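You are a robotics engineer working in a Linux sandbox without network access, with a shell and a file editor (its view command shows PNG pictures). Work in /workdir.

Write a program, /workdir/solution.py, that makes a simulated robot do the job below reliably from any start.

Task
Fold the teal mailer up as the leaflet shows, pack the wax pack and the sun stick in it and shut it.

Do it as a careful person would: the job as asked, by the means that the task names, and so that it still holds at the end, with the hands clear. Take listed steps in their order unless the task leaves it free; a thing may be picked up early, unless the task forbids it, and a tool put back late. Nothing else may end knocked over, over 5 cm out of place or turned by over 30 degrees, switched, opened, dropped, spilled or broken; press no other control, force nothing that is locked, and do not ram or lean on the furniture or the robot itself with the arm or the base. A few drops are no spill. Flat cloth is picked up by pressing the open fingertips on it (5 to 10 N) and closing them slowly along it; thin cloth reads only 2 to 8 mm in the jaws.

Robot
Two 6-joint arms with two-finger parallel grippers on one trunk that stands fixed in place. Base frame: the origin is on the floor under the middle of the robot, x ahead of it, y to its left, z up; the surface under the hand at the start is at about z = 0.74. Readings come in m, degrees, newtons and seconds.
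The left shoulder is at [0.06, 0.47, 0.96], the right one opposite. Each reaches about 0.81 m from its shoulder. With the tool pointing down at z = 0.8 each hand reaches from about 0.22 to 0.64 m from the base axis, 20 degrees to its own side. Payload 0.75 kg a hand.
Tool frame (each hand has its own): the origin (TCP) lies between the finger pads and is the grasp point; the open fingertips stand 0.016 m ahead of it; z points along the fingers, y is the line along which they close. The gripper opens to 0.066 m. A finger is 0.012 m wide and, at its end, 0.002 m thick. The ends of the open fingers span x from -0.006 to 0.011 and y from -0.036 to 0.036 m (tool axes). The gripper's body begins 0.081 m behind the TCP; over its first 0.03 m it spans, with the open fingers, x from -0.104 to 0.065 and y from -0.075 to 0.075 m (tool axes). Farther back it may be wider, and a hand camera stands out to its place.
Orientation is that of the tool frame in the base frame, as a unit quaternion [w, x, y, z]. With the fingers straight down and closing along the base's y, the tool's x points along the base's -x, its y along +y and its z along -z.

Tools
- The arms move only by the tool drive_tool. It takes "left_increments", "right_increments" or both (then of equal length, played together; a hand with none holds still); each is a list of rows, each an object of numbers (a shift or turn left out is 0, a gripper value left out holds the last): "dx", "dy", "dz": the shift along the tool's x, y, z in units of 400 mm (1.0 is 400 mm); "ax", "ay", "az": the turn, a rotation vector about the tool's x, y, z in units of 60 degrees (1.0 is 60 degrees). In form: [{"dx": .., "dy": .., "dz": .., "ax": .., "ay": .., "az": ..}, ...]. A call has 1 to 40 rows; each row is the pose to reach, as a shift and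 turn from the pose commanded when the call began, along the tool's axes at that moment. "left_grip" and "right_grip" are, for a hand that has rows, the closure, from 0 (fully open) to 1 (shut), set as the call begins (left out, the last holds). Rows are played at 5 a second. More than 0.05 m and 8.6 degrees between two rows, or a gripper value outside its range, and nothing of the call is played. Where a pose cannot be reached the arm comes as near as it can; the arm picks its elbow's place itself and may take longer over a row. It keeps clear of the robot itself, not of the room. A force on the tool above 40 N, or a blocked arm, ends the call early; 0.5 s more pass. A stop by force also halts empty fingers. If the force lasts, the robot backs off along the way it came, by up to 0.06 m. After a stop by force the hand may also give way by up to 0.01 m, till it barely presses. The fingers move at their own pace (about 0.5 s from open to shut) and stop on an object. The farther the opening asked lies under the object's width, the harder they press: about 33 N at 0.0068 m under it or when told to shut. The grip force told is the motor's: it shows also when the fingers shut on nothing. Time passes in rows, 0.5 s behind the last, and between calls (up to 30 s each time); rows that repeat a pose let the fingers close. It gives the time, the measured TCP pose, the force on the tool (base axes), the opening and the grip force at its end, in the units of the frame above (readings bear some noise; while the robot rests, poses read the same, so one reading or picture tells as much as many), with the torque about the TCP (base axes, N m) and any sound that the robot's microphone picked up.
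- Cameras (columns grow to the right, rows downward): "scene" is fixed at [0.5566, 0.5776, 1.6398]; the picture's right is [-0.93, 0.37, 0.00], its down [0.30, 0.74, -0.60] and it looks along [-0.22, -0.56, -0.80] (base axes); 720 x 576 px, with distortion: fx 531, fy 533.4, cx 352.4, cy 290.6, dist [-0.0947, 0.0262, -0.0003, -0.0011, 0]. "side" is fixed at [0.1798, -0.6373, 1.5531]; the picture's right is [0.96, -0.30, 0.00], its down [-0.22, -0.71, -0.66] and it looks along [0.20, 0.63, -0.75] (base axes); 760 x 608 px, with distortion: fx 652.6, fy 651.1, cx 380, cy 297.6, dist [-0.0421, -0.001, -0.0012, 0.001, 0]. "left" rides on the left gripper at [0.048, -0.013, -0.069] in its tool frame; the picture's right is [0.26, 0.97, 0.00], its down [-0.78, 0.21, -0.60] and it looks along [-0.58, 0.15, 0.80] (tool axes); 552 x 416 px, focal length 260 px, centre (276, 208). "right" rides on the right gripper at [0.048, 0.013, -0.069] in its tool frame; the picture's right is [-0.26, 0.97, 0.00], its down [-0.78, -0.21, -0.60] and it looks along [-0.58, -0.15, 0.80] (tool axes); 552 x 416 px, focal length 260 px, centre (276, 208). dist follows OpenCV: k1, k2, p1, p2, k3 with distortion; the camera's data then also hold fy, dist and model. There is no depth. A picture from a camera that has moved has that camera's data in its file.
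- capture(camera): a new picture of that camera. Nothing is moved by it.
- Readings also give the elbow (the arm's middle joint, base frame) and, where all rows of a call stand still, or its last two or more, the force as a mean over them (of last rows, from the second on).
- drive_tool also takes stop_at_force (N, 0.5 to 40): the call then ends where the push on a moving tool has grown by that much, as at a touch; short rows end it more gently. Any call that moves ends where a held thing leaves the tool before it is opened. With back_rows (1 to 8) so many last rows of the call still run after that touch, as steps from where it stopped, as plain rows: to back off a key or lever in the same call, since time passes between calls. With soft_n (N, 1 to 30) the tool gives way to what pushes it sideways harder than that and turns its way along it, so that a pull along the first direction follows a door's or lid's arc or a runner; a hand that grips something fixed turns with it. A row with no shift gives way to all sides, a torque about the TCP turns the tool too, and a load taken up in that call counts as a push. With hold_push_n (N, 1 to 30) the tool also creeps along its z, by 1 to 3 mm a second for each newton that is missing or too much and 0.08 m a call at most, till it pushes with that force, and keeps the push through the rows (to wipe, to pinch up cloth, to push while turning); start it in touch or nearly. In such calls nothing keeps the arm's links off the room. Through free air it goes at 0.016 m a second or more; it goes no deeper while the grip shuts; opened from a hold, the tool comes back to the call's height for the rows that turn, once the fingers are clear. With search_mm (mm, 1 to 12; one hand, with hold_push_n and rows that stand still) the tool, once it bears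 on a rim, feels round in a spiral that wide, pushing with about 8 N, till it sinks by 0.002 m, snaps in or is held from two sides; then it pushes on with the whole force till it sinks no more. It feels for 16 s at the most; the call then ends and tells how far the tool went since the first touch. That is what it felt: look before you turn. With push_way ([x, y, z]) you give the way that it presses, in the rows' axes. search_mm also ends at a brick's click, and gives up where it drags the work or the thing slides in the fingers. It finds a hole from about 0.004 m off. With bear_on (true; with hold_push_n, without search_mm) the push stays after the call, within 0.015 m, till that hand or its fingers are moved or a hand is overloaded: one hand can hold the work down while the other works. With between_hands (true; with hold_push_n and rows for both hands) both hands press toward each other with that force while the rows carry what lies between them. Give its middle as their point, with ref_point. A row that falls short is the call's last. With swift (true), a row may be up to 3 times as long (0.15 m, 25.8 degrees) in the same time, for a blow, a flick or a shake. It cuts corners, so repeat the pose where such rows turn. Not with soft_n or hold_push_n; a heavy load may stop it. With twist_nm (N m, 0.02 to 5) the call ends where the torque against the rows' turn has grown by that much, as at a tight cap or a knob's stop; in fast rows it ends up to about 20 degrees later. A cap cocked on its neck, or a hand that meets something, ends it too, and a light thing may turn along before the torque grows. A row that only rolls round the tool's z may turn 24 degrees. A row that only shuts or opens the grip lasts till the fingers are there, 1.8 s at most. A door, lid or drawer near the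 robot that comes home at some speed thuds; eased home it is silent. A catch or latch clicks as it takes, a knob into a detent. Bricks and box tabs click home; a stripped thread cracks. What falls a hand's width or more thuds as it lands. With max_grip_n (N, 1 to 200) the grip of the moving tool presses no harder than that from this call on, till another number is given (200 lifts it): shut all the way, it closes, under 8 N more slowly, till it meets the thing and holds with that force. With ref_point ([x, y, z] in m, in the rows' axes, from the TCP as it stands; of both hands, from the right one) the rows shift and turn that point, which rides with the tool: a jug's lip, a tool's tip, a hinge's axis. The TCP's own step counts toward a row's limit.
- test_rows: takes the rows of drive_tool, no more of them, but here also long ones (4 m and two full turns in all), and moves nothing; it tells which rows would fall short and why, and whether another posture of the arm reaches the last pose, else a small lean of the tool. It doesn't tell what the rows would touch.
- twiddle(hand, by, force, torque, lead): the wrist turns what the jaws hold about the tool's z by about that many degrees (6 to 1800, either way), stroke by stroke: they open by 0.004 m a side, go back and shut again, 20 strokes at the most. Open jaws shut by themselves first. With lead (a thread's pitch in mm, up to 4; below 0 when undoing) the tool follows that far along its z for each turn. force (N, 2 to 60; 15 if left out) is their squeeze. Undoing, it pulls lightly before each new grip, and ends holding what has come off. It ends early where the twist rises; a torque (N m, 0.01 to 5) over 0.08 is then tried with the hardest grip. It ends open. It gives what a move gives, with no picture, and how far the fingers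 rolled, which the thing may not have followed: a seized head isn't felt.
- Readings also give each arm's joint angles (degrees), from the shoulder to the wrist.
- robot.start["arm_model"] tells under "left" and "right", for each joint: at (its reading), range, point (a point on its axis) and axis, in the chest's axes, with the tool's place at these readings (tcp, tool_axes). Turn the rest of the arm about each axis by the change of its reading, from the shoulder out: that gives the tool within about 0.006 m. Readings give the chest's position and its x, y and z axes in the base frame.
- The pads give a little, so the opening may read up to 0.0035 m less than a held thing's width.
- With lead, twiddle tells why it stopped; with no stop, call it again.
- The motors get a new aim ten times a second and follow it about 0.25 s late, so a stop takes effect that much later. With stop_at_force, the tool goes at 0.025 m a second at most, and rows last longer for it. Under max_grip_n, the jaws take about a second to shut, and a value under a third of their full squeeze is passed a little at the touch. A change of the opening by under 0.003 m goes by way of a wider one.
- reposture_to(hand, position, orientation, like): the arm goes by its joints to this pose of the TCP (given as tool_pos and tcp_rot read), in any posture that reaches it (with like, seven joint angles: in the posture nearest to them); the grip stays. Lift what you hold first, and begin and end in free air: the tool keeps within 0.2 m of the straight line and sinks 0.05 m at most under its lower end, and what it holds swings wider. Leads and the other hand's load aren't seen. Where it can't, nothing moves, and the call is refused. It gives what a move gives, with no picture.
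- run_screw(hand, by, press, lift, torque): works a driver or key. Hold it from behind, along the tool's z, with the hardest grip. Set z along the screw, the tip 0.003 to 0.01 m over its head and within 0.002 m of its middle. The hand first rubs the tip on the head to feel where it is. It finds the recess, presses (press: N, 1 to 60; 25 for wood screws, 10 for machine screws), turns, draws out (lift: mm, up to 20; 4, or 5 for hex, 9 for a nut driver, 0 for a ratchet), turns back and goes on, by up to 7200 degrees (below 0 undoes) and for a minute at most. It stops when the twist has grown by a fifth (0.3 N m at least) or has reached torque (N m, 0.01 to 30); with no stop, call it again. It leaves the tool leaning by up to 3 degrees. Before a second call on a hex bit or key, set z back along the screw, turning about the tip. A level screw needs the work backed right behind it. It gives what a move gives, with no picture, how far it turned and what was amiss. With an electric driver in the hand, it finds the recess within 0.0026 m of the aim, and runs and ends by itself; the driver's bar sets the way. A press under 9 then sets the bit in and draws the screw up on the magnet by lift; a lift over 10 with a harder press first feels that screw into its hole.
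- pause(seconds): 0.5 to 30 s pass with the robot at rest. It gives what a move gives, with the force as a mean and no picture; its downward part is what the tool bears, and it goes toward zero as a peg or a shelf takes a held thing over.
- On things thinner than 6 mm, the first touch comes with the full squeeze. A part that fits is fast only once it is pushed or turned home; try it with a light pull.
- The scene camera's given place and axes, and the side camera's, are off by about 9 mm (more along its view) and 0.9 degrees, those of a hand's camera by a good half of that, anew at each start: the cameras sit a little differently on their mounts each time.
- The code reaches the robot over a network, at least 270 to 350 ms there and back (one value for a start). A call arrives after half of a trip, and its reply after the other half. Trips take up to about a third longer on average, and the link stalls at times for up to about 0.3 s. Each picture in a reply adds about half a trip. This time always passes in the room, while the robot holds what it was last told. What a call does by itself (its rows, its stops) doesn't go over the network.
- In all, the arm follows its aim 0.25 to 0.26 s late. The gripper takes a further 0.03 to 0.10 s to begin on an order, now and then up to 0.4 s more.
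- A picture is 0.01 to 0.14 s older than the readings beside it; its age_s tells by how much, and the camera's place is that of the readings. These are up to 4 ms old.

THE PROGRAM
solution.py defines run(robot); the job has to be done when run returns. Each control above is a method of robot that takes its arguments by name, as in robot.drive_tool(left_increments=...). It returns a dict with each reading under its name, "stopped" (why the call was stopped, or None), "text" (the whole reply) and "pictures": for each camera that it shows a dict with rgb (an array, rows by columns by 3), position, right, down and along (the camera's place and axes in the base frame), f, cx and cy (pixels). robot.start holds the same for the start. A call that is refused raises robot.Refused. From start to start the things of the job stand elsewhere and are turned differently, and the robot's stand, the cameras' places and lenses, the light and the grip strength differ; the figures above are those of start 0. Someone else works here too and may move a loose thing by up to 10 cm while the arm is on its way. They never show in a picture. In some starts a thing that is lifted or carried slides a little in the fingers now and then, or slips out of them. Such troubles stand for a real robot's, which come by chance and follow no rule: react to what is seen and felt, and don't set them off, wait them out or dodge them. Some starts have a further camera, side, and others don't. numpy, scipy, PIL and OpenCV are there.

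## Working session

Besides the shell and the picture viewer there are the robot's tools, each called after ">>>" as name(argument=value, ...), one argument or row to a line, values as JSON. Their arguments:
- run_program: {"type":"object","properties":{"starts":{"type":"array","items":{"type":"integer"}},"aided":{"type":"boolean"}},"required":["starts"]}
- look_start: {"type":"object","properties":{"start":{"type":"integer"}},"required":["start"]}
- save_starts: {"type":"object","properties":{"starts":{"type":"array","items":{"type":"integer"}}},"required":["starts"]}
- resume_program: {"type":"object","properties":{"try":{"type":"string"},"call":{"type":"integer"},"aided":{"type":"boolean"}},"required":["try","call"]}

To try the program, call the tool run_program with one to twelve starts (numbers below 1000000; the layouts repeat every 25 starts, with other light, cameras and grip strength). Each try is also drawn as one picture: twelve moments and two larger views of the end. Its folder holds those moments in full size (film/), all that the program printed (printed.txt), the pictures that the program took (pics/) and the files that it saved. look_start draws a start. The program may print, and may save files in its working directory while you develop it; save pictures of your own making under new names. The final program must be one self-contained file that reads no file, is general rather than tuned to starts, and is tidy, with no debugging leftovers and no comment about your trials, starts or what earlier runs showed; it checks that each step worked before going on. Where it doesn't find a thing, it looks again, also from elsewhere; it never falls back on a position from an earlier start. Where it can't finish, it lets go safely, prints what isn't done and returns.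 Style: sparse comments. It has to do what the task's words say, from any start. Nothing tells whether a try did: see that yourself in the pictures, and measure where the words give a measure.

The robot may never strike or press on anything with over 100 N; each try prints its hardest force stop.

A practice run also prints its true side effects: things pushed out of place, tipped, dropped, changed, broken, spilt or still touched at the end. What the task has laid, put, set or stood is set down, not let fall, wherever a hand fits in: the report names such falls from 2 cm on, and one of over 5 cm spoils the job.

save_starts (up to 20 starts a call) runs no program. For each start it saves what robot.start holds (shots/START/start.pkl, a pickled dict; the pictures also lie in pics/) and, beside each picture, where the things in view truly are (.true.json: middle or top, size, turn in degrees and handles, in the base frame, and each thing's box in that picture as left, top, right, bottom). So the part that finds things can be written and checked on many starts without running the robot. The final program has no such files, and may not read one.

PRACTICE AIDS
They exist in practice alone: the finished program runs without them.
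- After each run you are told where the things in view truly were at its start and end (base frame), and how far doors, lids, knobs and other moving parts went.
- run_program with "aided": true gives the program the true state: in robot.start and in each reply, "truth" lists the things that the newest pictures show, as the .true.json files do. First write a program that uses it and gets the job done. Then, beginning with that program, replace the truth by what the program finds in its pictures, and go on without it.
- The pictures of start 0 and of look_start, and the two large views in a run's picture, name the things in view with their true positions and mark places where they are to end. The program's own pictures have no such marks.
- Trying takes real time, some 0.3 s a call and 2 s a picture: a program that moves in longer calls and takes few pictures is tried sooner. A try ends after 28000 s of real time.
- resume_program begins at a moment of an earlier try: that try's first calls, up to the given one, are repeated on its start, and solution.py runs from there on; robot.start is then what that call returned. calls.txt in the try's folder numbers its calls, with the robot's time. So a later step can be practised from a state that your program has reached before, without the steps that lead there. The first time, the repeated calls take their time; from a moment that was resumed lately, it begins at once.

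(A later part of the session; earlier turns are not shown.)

View /workdir/runs/058_start17/film.png

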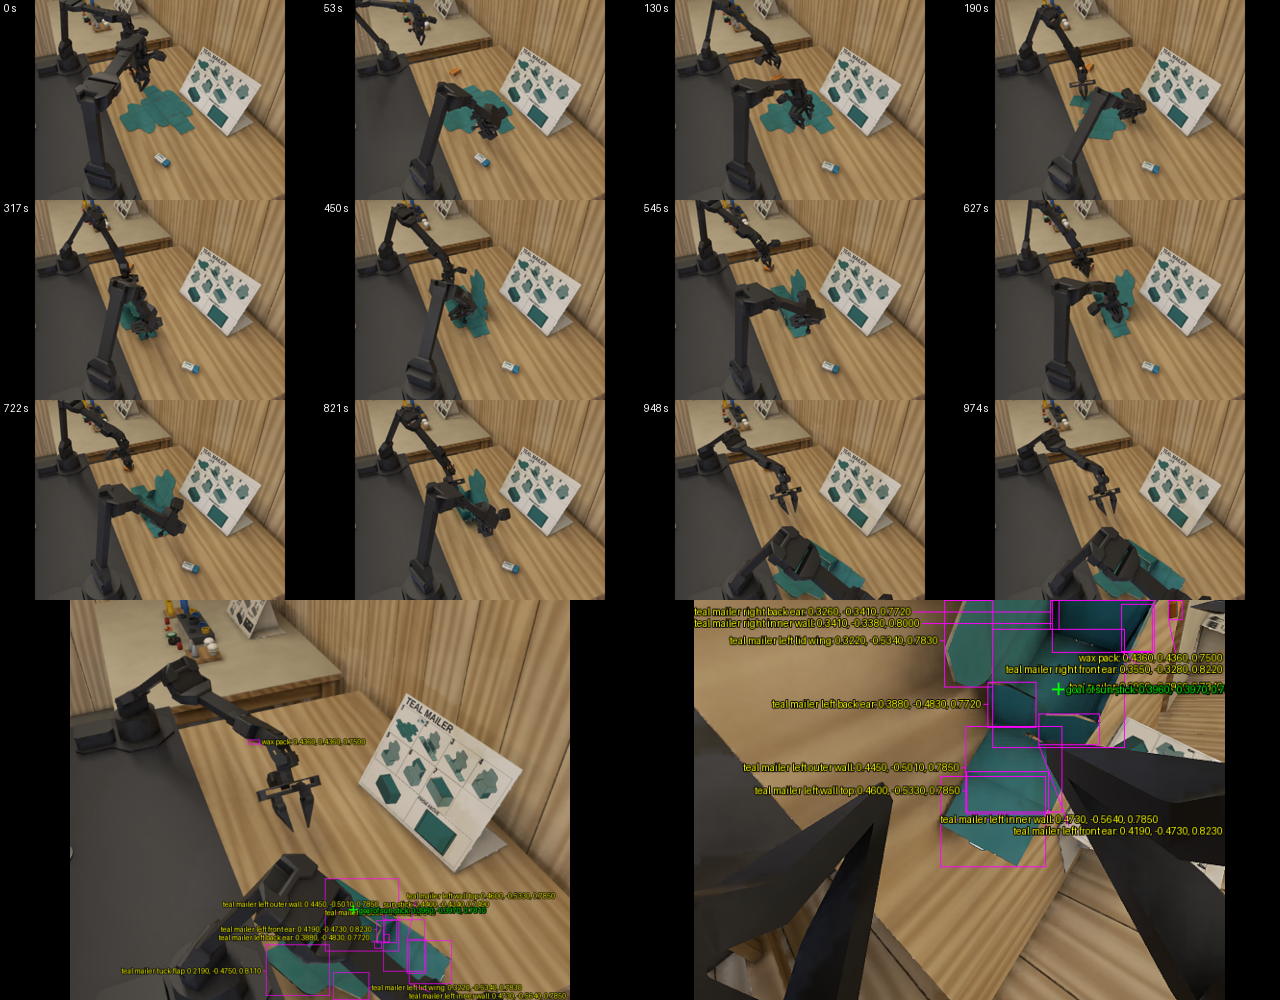

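```bash
cd /workdir; ls; wc -l src/*.py; cat src/a_math.py src/b_card.py
```

```text
build.py
clear.py
dev.py
dry.py
ik.py
lg.py
lg.sh
load.py
log.pkl
mm.py
mm.sh
montage.py
old
pics
plot.py
runs
shots
smoke.py
solution.py
src
start0
tmp
vis.py
x1.py
   98 src/a_math.py
   92 src/b_card.py
  164 src/c_sight.py
   99 src/d_things.py
  123 src/d_zmailer.py
  276 src/e_rig.py
  209 src/f_job.py
  219 src/g_walls.py
  132 src/h_sides.py
  134 src/i_items.py
  141 src/j_lid.py
   28 src/z_run.py
 1715 total
"""Folds the teal mailer, packs the wax pack and the sun stick in it and shuts it."""
from functools import partial

import cv2
import numpy as np
from scipy.optimize import least_squares
from scipy.spatial.transform import Rotation

MM = 0.001
TABLE = 0.74
HANDS = ('left', 'right')
SIDES = {'left': 1, 'right': -1}
OTHER = {'left': 'right', 'right': 'left'}
UP = np.array([0.0, 0.0, 1.0])
NO_PUSH = np.zeros(3)
inv = np.linalg.inv


class Trouble(Exception):
    pass


def unit(v):
    v = np.asarray(v, float)
    return v / np.linalg.norm(v)


def sin(a):
    return np.sin(np.radians(a))


def cos(a):
    return np.cos(np.radians(a))


def wrap(a):
    return (a + 180) % 360 - 180


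def turn(v):
    return cv2.Rodrigues(np.array(v, float))[0]


def turn_of(R):
    return Rotation.from_matrix(R).as_rotvec()


def pose(p, R):
    T = np.eye(4)
    T[:3, :3], T[:3, 3] = R, p
    return T


def about(point, rotvec):
    R = turn(rotvec)
    return pose(point - R @ point, R)


def nudge(v):
    return pose(v[:3], turn(v[3:6]))


def twist(T):
    return np.r_[T[:3, 3], turn_of(T[:3, :3])]


def on_table(x, y, yaw):
    return pose([x, y, TABLE], turn(UP * np.radians(yaw)))


def yaw_of(T):
    return np.degrees(np.arctan2(T[1, 0], T[0, 0]))


def place(T, P):
    return np.asarray(P) @ T[:3, :3].T + T[:3, 3]


def shifted(T, d):
    return pose(T[:3, 3] + d, T[:3, :3])


def aim(z, y):
    z = unit(z)
    x = unit(np.cross(y, z))
    return np.column_stack([x, np.cross(z, x), z])


def between(A, B, t):
    R = A[:3, :3] @ turn(t * turn_of(A[:3, :3].T @ B[:3, :3]))
    return pose(A[:3, 3] + t * (B[:3, 3] - A[:3, 3]), R)


def gap(A, B):
    v = twist(inv(A) @ B)
    return np.linalg.norm(v[:3]), np.degrees(np.linalg.norm(v[3:]))


# The mailer's frame: x toward the lid, y along the floor's long side, z up from the table.
CARD = 2.6
WALL = 63.0


def mirrored(half):
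    return half + [(x, -y) for x, y in half[::-1]]


def die_cut():
    """name: (parent, hinge point, hinge axis, outline), parents first."""
    cut = {
        'floor': (None, (0, 0), (0, 1), mirrored([(49, 83.2), (-49, 83.2)])),
        'front': ('floor', (-49, 0), (0, 1),
                  mirrored([(-49, 80), (-112, 80), (-112, 11.3), (-106.3, 9), (-102.3, 3)])),
        'back': ('floor', (49, 0), (0, -1), mirrored([(112, 80), (49, 80)])),
        'lid': ('back', (112, 0), (0, -1), mirrored([(206.5, 72), (112, 72)])),
        'tuck': ('lid', (206.5, 0), (0, -1),
                 mirrored([(263.8, 44), (262.2, 53), (257.5, 60.7), (251, 65.3), (245, 67), (206.5, 67.3)])),
    }
    ear = [(109.9, 80), (108.5, 101), (95, 125), (55.5, 125), (52, 121.5), (52, 80)]
    side = {
        'outer': ('floor', 83.2, [(49.5, 83.2), (49.5, 146.4), (-49.5, 146.4), (-49.5, 83.2)]),
        'top': ('outer', 146.4, [(46, 146.4), (46, 153.2), (-46, 153.2), (-46, 146.4)]),
        'inner': ('top', 153.2, [(45.7, 153.2), (42.7, 213.7), (-42.7, 213.7), (-45.7, 153.2)]),
        'front ear': ('front', 80, [(-x, y) for x, y in ear[::-1]]),
        'back ear': ('back', 80, ear),
        'wing': ('lid', 72, [(200, 72), (180, 126), (156, 126), (142.8, 117), (132.8, 108),
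                             (125.3, 99.5), (118.8, 88.5), (112.5, 72)]),
    }
    for hand, s in SIDES.items():
        for name, (parent, y, outline) in side.items():
            cut[f'{hand} {name}'] = (f'{hand} {parent}' if parent in side else parent, (0, s * y), (s, 0),
                                     [(u, s * v) for u, v in outline[::s]])
    return {name: (parent, np.r_[point, CARD / 2] * MM, np.r_[axis, 0.0],
                   np.array([(x, y, CARD / 2) for x, y in outline]) * MM)
            for name, (parent, point, axis, outline) in cut.items()}


PANELS = die_cut()


PANEL_NAMES = list(PANELS)
HINGES = PANEL_NAMES[1:]


def panel_poses(frame, folds):
    T = {None: frame}
    for name, (parent, point, axis, _) in PANELS.items():
        T[name] = T[parent] @ about(point, axis * np.radians(folds.get(name, 0.0)))
    return np.array([T[name] for name in PANELS])


def hangs_on(name, hinge):
    return name is not None and (name == hinge or hangs_on(PANELS[name][0], hinge))


def flat_mask(x, y):
    """The flat blank drawn on the grid with these coordinates, each panel with its number plus one."""
    mask = np.zeros((len(y), len(x)), np.uint8)
    for index, (*_, outline) in enumerate(PANELS.values()):
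        px = (outline[:, :2] - [x[0], y[0]]) / (x[1] - x[0])
        cv2.fillPoly(mask, [np.int32(np.round(px * 16))], index + 1, shift=4)
    return mask


PANEL_MAP = flat_mask(*[np.arange(-600, 600) * MM / 2] * 2)


def panel_at(P):
    col, row = np.moveaxis(np.clip(np.round(P[..., :2] / (MM / 2)) + 600, 0, 1199).astype(int), -1, 0)
    return PANEL_MAP[row, col].astype(int) - 1


def rim_samples(step=4 * MM):
    """Points along every panel's border: panel, point, outward normal, and whether it is a cut edge."""
    found = []
    for index, (*_, outline) in enumerate(PANELS.values()):
        for a, b in zip(outline, np.roll(outline, -1, 0)):
            length = np.linalg.norm(b - a)
            count = int((length - 2 * MM) / step)
            normal = np.cross(unit(b - a), UP)
            for i in range(count):
                p = a + unit(b - a) * (1.5 * MM + (length - 3 * MM) * (i + 0.5) / count)
                found.append((index, p, normal, panel_at(p + 4.5 * MM * normal) < 0, panel_at(p + MM * normal) < 0))
    return [np.array(column) for column in zip(*found)]


RIM_PANEL, RIM_POINT, RIM_NORMAL, RIM_FREE, RIM_CUT = rim_samples()
RIM_HINGES = np.array([[hangs_on(name, hinge) for hinge in HINGES] for name in PANELS])[RIM_PANEL]
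```

```bash
cd /workdir; cat src/e_rig.py src/f_job.py
```

```text
TIP = np.array([3.7, 0.0, 17.0]) * MM
FULL_WIDTH = 0.066
PLAY = np.radians([0.35, 0.65, 0.46, 0.18, 0.13, 0.3])
STIFFNESS = np.array([85, 260, 260, 55, 80, 30])
TURNING = [0, 1, 3, 4, 5, 6]


def read_pose(reply, hand):
    w, x, y, z = reply[hand + '_tcp_rot']
    return pose(reply[hand + '_tool_pos'], Rotation.from_quat([x, y, z, w]).as_matrix())


class Arm:
    """Kinematics of one arm as it is read, and the errors between that and the truth."""
    # Joint zeros, the arm's footing, the camera on the hand.
    SPREAD = np.r_[0.02, 0.01, 0.01, 0.05, 0.05, 0.05, 0.008, 0.005, 0.002, [0.006] * 3, [0.004] * 3, [0.006] * 3]

    def __init__(self, start, hand):
        model = start['arm_model'][hand]
        chest = pose(start['chest position'], np.array(start['chest axes']).T)
        self.hand = hand
        self.zero = np.radians(model['at'])[TURNING]
        self.range = np.radians(model['range'])[TURNING]
        self.points = place(chest, np.array(model['point'])[TURNING])
        self.axes = np.array([chest[:3, :3] @ unit(model['axis'][j]) for j in TURNING])
        self.home = chest @ pose(model['tcp'], turn(turn_of(np.array(model['tool_axes']).T)))
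        self.mount = inv(read_pose(start, hand)) @ Picture(hand, start['pictures'][hand]).told
        self.errors = np.zeros(18)
        self.mount_errors = []
        self.read(start)
        self.told = read_pose(start, hand)
        self.aimed = self.q.copy()
        self.lead = np.zeros(6)
        self.push = NO_PUSH

    def chain(self, q):
        T, points, axes = np.eye(4), [], []
        for point, axis, angle in zip(self.points, self.axes, q - self.zero):
            points.append(place(T, point))
            axes.append(T[:3, :3] @ axis)
            T = T @ about(point, axis * angle)
        T = T @ self.home
        return T, np.vstack([np.cross(axes, place(T, TIP) - points).T, 0.2 * np.transpose(axes)])

    def footing(self, errors):
        return shifted(about(self.points[1], errors[9:12]), errors[6:9])

    def truly(self, q, errors=None):
        errors = self.errors if errors is None else errors
        return self.footing(errors) @ self.chain(q + errors[:6])[0]

    def camera(self, q, errors=None):
        errors = self.errors if errors is None else errors
        return self.truly(q, errors) @ self.mount @ nudge(errors[12:])

    def solve(self, goal, q, wrist=True):
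        """Joint readings for a true pose, the wrist bent down; without `wrist`, for the fingertip's place alone."""
        goal, q = inv(self.footing(self.errors)) @ goal, q + self.errors[:6]
        n = 6 if wrist else 3
        for _ in range(60):
            T, J = self.chain(q)
            miss = np.r_[place(goal, TIP) - place(T, TIP), 0.2 * turn_of(goal[:3, :3] @ T[:3, :3].T)][:n]
            if np.linalg.norm(miss) < 3e-5:
                break
            dq = np.linalg.solve(J[:n, :n].T @ J[:n, :n] + 2e-5 * np.eye(n), J[:n, :n].T @ miss)
            q[:n] += dq / max(1, np.abs(dq).max() / 0.3)
        if wrist and q[4] < 0:
            q[3:] = q[3] + np.pi, -q[4], q[5] + np.pi
        q = np.radians(wrap(np.degrees(q - self.errors[:6])))
        if np.linalg.norm(miss) > 2 * MM or np.any(np.abs(q - self.range.mean(1)) > np.ptp(self.range, axis=1) / 2):
            raise Trouble(f'the {self.hand} hand cannot reach {np.round(goal[:3, 3], 3)}')
        return q

    def strain(self, q, push):
        """How far the soft joints must be led for the fingertip to exert this force."""
        return self.chain(q)[1][:3].T @ push / STIFFNESS

    def rows(self, path):
        twists = [twist(inv(self.told) @ self.chain(q)[0]) for q in path]
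        return [dict(zip(('dx', 'dy', 'dz', 'ax', 'ay', 'az'), map(float, np.r_[v[:3] / 0.4, np.degrees(v[3:]) / 60])))
                for v in twists]

    def read(self, reply):
        q = np.radians(reply[self.hand + '_joint angles'])[TURNING]
        T, J = self.chain(q)
        miss = np.array(reply[self.hand + '_tool_pos']) - T[:3, 3]
        self.q = q + J[:3].T @ np.linalg.solve(J[:3] @ J[:3].T + 0.004 * np.eye(3), miss)
        self.width = reply[self.hand + '_grip_width']
        self.force = np.array(reply[self.hand + '_ft_force'])

    @property
    def now(self):
        return self.truly(self.q)

    @property
    def command(self):
        return self.aimed + self.lead + self.strain(self.aimed, self.push)

    @property
    def goal(self):
        return self.truly(self.aimed)


class Rig:
    """Moves the arms in true coordinates and takes pictures with true camera poses."""

    def __init__(self, robot):
        self.robot = robot
        self.arms = {hand: Arm(robot.start, hand) for hand in HANDS}
        self.fixed = {name: np.zeros(6) for name in ('scene', 'side') if name in robot.start['pictures']}
        self.woods = {name: wood_tint(Picture(name, data)) for name, data in robot.start['pictures'].items()}
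        self.views = []
        self.blanks = []
        self.clicks = 0
        self.carrying = False

    def drive(self, paths, **options):
        """Plays joint paths; goes on where a pinched flap has only slid out of the fingers."""
        paths = self.subdivided(paths)
        while length := len(next(iter(paths.values()))):
            for hand, path in paths.items():
                options[hand + '_increments'] = self.arms[hand].rows(path[:40])
            try:
                reply = self.robot.drive_tool(**options)
            except self.robot.Refused as refusal:
                self.halt(paths, None)
                raise Trouble(f'a move was refused: {refusal}')
            self.clicks += 'click' in str(reply.get('heard'))
            for hand, arm in self.arms.items():
                arm.read(reply)
                if reply['stopped']:
                    arm.told = read_pose(reply, hand)
                elif hand in paths:
                    arm.told = arm.chain(paths[hand][:40][-1])[0]
            if reply['stopped'] and ('left the tool' not in reply['stopped'] or self.carrying):
                self.halt(HANDS, reply)
                raise Trouble(f'a move was stopped: {reply["stopped"]}')
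            if short := [hand for hand in paths if f'{hand} hand out of reach' in reply['text']]:
                self.halt(short, reply)
                raise Trouble(f'the {short[0]} hand fell short')
            done = min(length, 40)
            if reply['stopped']:
                away = sum(np.abs(np.array(path[:40]) - self.arms[hand].q).sum(1) for hand, path in paths.items())
                done = min(int(away.argmin()) + 1, length - 1)
                paths = {hand: paths.get(hand, [arm.command] * length) for hand, arm in self.arms.items()}
            paths = self.subdivided({hand: path[done:] for hand, path in paths.items()})

    def subdivided(self, paths):
        fine = {hand: [] for hand in paths}
        last = {hand: (self.arms[hand].told, self.arms[hand].q) for hand in paths}
        for row in zip(*paths.values()):
            poses = {hand: (self.arms[hand].chain(q)[0], q) for hand, q in zip(paths, row)}
            count = int(max(np.max(np.divide(gap(last[hand][0], poses[hand][0]), (0.042, 7.6))) for hand in paths)) + 1
            for hand, q in zip(paths, row):
                fine[hand] += list(np.linspace(last[hand][1], q, count + 1)[1:])
            last = poses
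        return fine

    def halt(self, hands, reply):
        for hand in hands:
            arm = self.arms[hand]
            arm.told = read_pose(reply, hand) if reply else arm.told
            arm.aimed, arm.lead, arm.push = arm.q.copy(), np.zeros(6), NO_PUSH

    def move(self, left=None, right=None, speed=100, spin=30, hold=0, swing=False, **options):
        """Takes the tools through lists of true poses, in step, at `speed` mm/s and `spin` degrees/s.

        Each pose comes paired with the force that the fingertip is to exert there.
        Only with `swing` may a wrist go the long way round.
        """
        ways = {}
        for (hand, arm), way in zip(self.arms.items(), (left, right)):
            if way is not None:
                ways[hand] = [(arm.goal, arm.push, arm.aimed)]
                for T, push in way if isinstance(way, list) else [way]:
                    last, _, before = ways[hand][-1]
                    q = arm.solve(T, before)
                    if not swing and np.degrees(np.abs(q - before)[3:].max()) > 1.5 * gap(last, T)[1] + 60:
                        raise Trouble(f'the {hand} wrist is at its limit')
                    ways[hand].append((T, push, q))
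        legs = max(map(len, ways.values())) - 1
        ways = {hand: way + way[-1:] * (legs + 1 - len(way)) for hand, way in ways.items()}

        def rows(a, b):
            shift, angle = gap(a[0], b[0])
            joint = np.degrees(np.abs(b[2] - a[2]).max())
            times = shift / MM / speed, angle / spin, joint / spin / 1.2, np.linalg.norm(a[1] - b[1]) / 25, 0.1
            return int(np.ceil(5 * max(times) - 0.01))
        counts = [max(rows(*way[i:i + 2]) for way in ways.values()) for i in range(legs)]
        plans = {}
        for hand, way in ways.items():
            arm = self.arms[hand]
            q, lead, path = arm.aimed, arm.lead, []
            strained = q + arm.strain(q, arm.push)
            for (A, first, a), (B, second, b), count in zip(way, way[1:], counts):
                for t in np.arange(1, count + 1) / count:
                    push = first + t * (second - first)
                    q = arm.solve(between(A, B, t), a + t * (b - a), wrist=False)
                    step = q + arm.strain(q, push) - strained
                    strained, lead = strained + step, np.clip(lead + 6 * step, -PLAY, PLAY)
                    path.append(strained + lead)
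            plans[hand] = q, lead, push, path + path[-1:] * hold
        for hand, plan in plans.items():
            self.arms[hand].aimed, self.arms[hand].lead, self.arms[hand].push = plan[:3]
        self.drive({hand: plan[3] for hand, plan in plans.items()}, **options)

    def miss(self, hand):
        arm = self.arms[hand]
        return place(arm.now, TIP) - place(arm.goal, TIP)

    def settle(self, *hands, within=1.2, tries=4):
        """In free air, corrects what friction has left of the last move."""
        for _ in range(tries):
            paths = {}
            for hand in hands:
                arm = self.arms[hand]
                if np.linalg.norm(self.miss(hand)) > within * MM:
                    J = arm.chain(arm.q)[1][:3, :3]
                    short = np.r_[np.linalg.solve(J.T @ J + 0.002 * np.eye(3), J.T @ -self.miss(hand)), 0, 0, 0]
                    lag = arm.aimed + arm.lead - arm.q
                    slack = np.where(np.abs(short) > 0.0012, np.maximum(0.85 * PLAY - lag * np.sign(short), 0), 0)
                    arm.lead = np.clip(arm.lead + 0.8 * short + slack * np.sign(short), -2.5 * PLAY, 2.5 * PLAY)
                    paths[hand] = [arm.aimed + arm.lead]
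            if not paths:
                return
            self.drive(paths)

    def look(self, camera):
        picture = Picture(camera, self.robot.capture(camera=camera)['pictures'][camera])
        picture.wood = self.woods[camera]
        if camera in self.arms:
            picture.joints = self.arms[camera].q.copy()
        return self.posed(picture)

    def posed(self, picture):
        if picture.camera in self.arms:
            picture.pose = self.arms[picture.camera].camera(picture.joints)
        else:
            picture.pose = picture.told @ nudge(self.fixed[picture.camera])
        return picture

    def calibrate(self):
        """Fits the arms' and cameras' errors, and the blank's places, to all views of the flat blank."""
        names = list(self.arms) + list(self.fixed)
        parts = [arm.errors for arm in self.arms.values()] + list(self.fixed.values()) + self.blanks
        cuts = np.cumsum([len(part) for part in parts])[:-1]

        def misfit(v):
            split = np.split(v, cuts)
            errors, blanks = dict(zip(names, split)), split[len(names):]
            out = []
            for picture, lying, seen, weight in self.views:
                e = errors[picture.camera]
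                if picture.camera in self.arms:
                    C = self.arms[picture.camera].camera(picture.joints, e)
                else:
                    C = picture.told @ nudge(e)
                out.append(soft(weight @ twist(inv(on_table(*blanks[lying]) @ seen) @ C), 3))
            for hand, arm in self.arms.items():
                out.append(errors[hand] / Arm.SPREAD)
                if arm.mount_errors:
                    out.append((errors[hand][12:] - np.median(arm.mount_errors, 0)) / np.repeat([0.4 * MM, 0.004], 3))
            out += [errors[name] / [0.006, 0.006, 0.012, 0.012, 0.012, 0.012] for name in self.fixed]
            return np.concatenate(out)
        scale = np.r_[np.full(cuts[len(names) - 1], 0.01), [0.01, 0.01, 1] * len(self.blanks)]
        fit = least_squares(misfit, np.concatenate(parts), x_scale=scale, max_nfev=15, ftol=1e-3)
        split = np.split(fit.x, cuts)
        for name, errors in zip(names, split):
            if name in self.arms:
                self.arms[name].errors = errors
            else:
                self.fixed[name] = errors
        self.blanks = split[len(names):]
        return np.linalg.norm(fit.fun[:6 * len(self.views)].reshape(-1, 6), axis=1)


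BASE = on_table(0, 0, 0)
HAND_CORNERS = np.array([(-110, 22, -90), (-110, -22, -90), (68, 0, -68), (5, 77, -72), (5, -77, -72)]) * MM


def pointing(heading, tilt, roll=0.0):
    """Tool axes: fingers `tilt` degrees off straight down toward `heading`; at roll 0 the jaws are level."""
    return (turn(UP * np.radians(heading)) @ turn([0, -np.radians(tilt), 0])
            @ np.diag([-1.0, 1, -1]) @ turn(UP * np.radians(roll)))


def leaning(forward, inward):
    """Angles of a tool that points down, leans by so much and closes along x."""
    R = aim([np.tan(np.radians(forward)), -np.tan(np.radians(inward)), -1], [1, 0, 0])
    heading, tilt = np.degrees(np.arctan2(R[1, 2], R[0, 2])), np.degrees(np.arccos(-R[2, 2]))
    return heading, tilt, np.degrees(turn_of(pointing(heading, tilt).T @ R)[2])


class Hand:
    """One arm, addressed in millimetres of the mailer's frame and as if it were the left one."""

    def __init__(self, job, name):
        self.job, self.rig, self.arm = job, job.rig, job.rig.arms[name]
        self.name, self.side = name, SIDES[name]

    @property
    def other(self):
        return self.job.hands[OTHER[self.name]]

    def own(self, panel):
        return f'{self.name} {panel}'

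    def at(self, point, angles, finger=0.0, push=NO_PUSH, frame=None):
        """Pose and push with the fingertip at `point`; `finger` is that tip's distance from the jaws' middle."""
        frame, mirror = self.job.frame if frame is None else frame, np.array([1, self.side, 1])
        R = pointing(self.side * angles[0], angles[1], self.side * angles[2])
        tip = TIP + [0, self.side * finger * MM, 0]
        return frame @ pose(mirror * point * MM - R @ tip, R), frame[:3, :3] @ (mirror * push)

    def tip(self):
        return place(inv(self.job.frame) @ self.arm.now, TIP) / MM * [1, self.side, 1]

    def reaches(self, T):
        try:
            self.arm.solve(T, self.arm.aimed)
        except Trouble:
            return False
        return True

    def closure(self, width):
        return {} if width is None else {self.name + '_grip': float(np.clip(1 - width * MM / FULL_WIDTH, 0, 1))}

    def go(self, *way, jaws=None, within=None, **options):
        self.rig.move(**{self.name: list(way)}, **self.closure(jaws), **options)
        if within:
            self.rig.settle(self.name, within=within)

    def grip(self, width, rows=3, **options):
        self.rig.drive({self.name: [self.arm.command] * rows}, **self.closure(width), **options)

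    def bear(self, force):
        self.go((self.arm.goal, -force * UP))

    def lift(self, height):
        T = self.arm.goal
        self.go((shifted(T, 2 * MM * UP), NO_PUSH), (shifted(T, height * MM * UP), NO_PUSH), speed=60)

    def aside(self, angles=None, jaws=None):
        """To a place beside the mailer where the wrist is free to swing, and there to these angles."""
        frame = on_table(np.clip(self.job.frame[0, 3], 0.37, 0.42), self.job.frame[1, 3], 0)
        T, _ = self.at((-20, 240, 130), angles or (0, 0, 0), frame=frame)
        way = [(shifted(self.arm.goal, place(T, TIP) - place(self.arm.goal, TIP)), NO_PUSH)]
        if not self.reaches(way[0][0]):
            way = [(T, NO_PUSH)]
        elif angles:
            way.append((T, NO_PUSH))
        self.go(*way, speed=160, spin=50, swing=True)
        if jaws is not None and abs(jaws * MM - self.arm.width) > 2 * MM:
            self.grip(jaws, rows=1)


class Job:
    def __init__(self, robot):
        self.rig = Rig(robot)
        self.hands = {name: Hand(self, name) for name in HANDS}
        self.left, self.right = self.hands.values()
        self.items = items()
        self.mailer = Mailer(on_table(0.38, 0, 0))
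        self.leaflet = np.zeros((0, 2))
        self.pictures = []

    @property
    def frame(self):
        return self.mailer.frame

    @property
    def folds(self):
        return self.mailer.folds

    def together(self, way, **options):
        self.rig.move(*map(way, self.hands.values()), **options)

    def let_set(self, seconds):
        """A crease that is held for a while springs back less."""
        self.rig.robot.pause(seconds=seconds)

    def observe(self, worked=None):
        """Measures the mailer anew; `worked` names the panels just moved and the angles expected of them."""
        self.pictures = [self.rig.look(name) for name in (*self.rig.fixed, *HANDS)]
        self.mailer.fit(self.pictures, worked or {})

    def room(self, low, high):
        """How far ahead (mm) the leaflet begins between these distances to the left."""
        x, y = self.leaflet.T / MM
        return x[(y > low) & (y < high)].min(initial=800)

    def is_cramped(self, T):
        """Whether a hand at this pose comes near the robot's stand or the leaflet."""
        for x, y, z in place(T, HAND_CORNERS) / MM:
            if (x < 195 and z < 850) or x > self.room(y - 40, y + 40) + 0.3 * (z - TABLE / MM) - 25:
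                return True
        return False

    def withdraw(self):
        """Lets go of whatever the hands are at and takes them aside."""
        for hand in sorted(self.hands.values(), key=lambda hand: -hand.tip()[2]):
            try:
                if hand.tip()[1] < 225:
                    hand.bear(0)
                    hand.grip(max(hand.arm.width / MM + 4, 20), max_grip_n=200)
                    T = hand.arm.goal
                    back = shifted(T, -0.07 * T[:3, 2])
                    hand.go((back, NO_PUSH), (shifted(back, max(0.0, 0.09 - hand.tip()[2] * MM) * UP), NO_PUSH), speed=60)
                hand.aside()
            except Trouble as trouble:
                print(f'withdrawing: {trouble}')
        self.rig.carrying = False
        self.mailer.held.discard('front')

    def attempt(self, what, step, done, tries=4):
        for _ in range(tries):
            if done():
                return True
            try:
                step()
            except Trouble as trouble:
                print(f'{what}: {trouble}')
                self.withdraw()
                self.observe(dict(self.folds))
                for item in self.items:
                    item.find(self.pictures)
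        return done()


SURVEY = (((-40, 80, 190), (0, 5, 0)), ((-70, 60, 110), (0, 25, 30)), ((-20, 110, 90), (-90, 15, 0)),
          ((0, 170, 60), (-100, 40, 0)), ((-20, 150, 70), (-100, 45, -80)), ((20, 100, 80), (-125, 30, -70)),
          ((-60, 120, 70), (-80, 15, -100)))


def stand_back(hand):
    return hand.at((270, 430, 230), (0, 0, 0), frame=BASE)


def note_view(rig, picture, coarse):
    """Adds a picture of the flat blank to the calibration."""
    blank = on_table(*rig.blanks[-1])
    if coarse:
        blank = find_blank([picture], rig.blanks[-1][2])[0]
    seen, weight, count = view_of_blank(picture, blank)
    if count >= 50:
        rig.views.append((picture, len(rig.blanks) - 1, seen, weight))


def survey(job):
    """Learns the errors of arms and cameras from views of the flat blank, and where the leaflet stands."""
    rig = job.rig
    rig.move(*map(stand_back, job.hands.values()), speed=200, spin=40, swing=True, left_grip=0.0, right_grip=0.0)
    pictures = [rig.look(name) for name in rig.fixed]
    blank, match = find_blank(pictures[:1])
    if match < 0.4:
        blank, match = find_blank(pictures + [rig.look(name) for name in HANDS])
    if match < 0.4:
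        raise Trouble('the flat mailer is not to be seen')
    rig.views, rig.blanks = [], [np.r_[blank[:2, 3], yaw_of(blank)]]
    for picture in pictures:
        note_view(rig, picture, True)
    above = on_table(np.clip(blank[0, 3], 0.36, 0.39), np.clip(blank[1, 3], -0.05, 0.05), 0)
    for hand in job.hands.values():
        for i, (point, angles) in enumerate(SURVEY):
            hand.go(hand.at(point, angles, frame=above), speed=200, spin=40, hold=1, swing=True)
            picture = rig.look(hand.name)
            mount = camera_on_hand(picture, hand.arm.mount, hand.arm.width)
            if mount is not None:
                hand.arm.mount_errors.append(mount)
            note_view(rig, picture, i == 0)
            misfits = rig.calibrate()
        hand.go(stand_back(hand), speed=200, spin=40, swing=True)
    blank = on_table(*rig.blanks[0])
    again = rig.look('scene')
    seen, _, count = view_of_blank(again, blank)
    moved = np.linalg.norm((again.pose @ inv(seen) - blank)[:2, 3]) > 6 * MM
    if count < 50 or moved or len(rig.views) < 10 or np.median(misfits) > 5:
        raise Trouble('the views of the flat mailer do not agree')
    job.mailer = Mailer(blank)
    job.leaflet = find_leaflet([rig.posed(view[0]) for view in rig.views])
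    job.observe()
    for item in job.items:
        seek(job, item)
```

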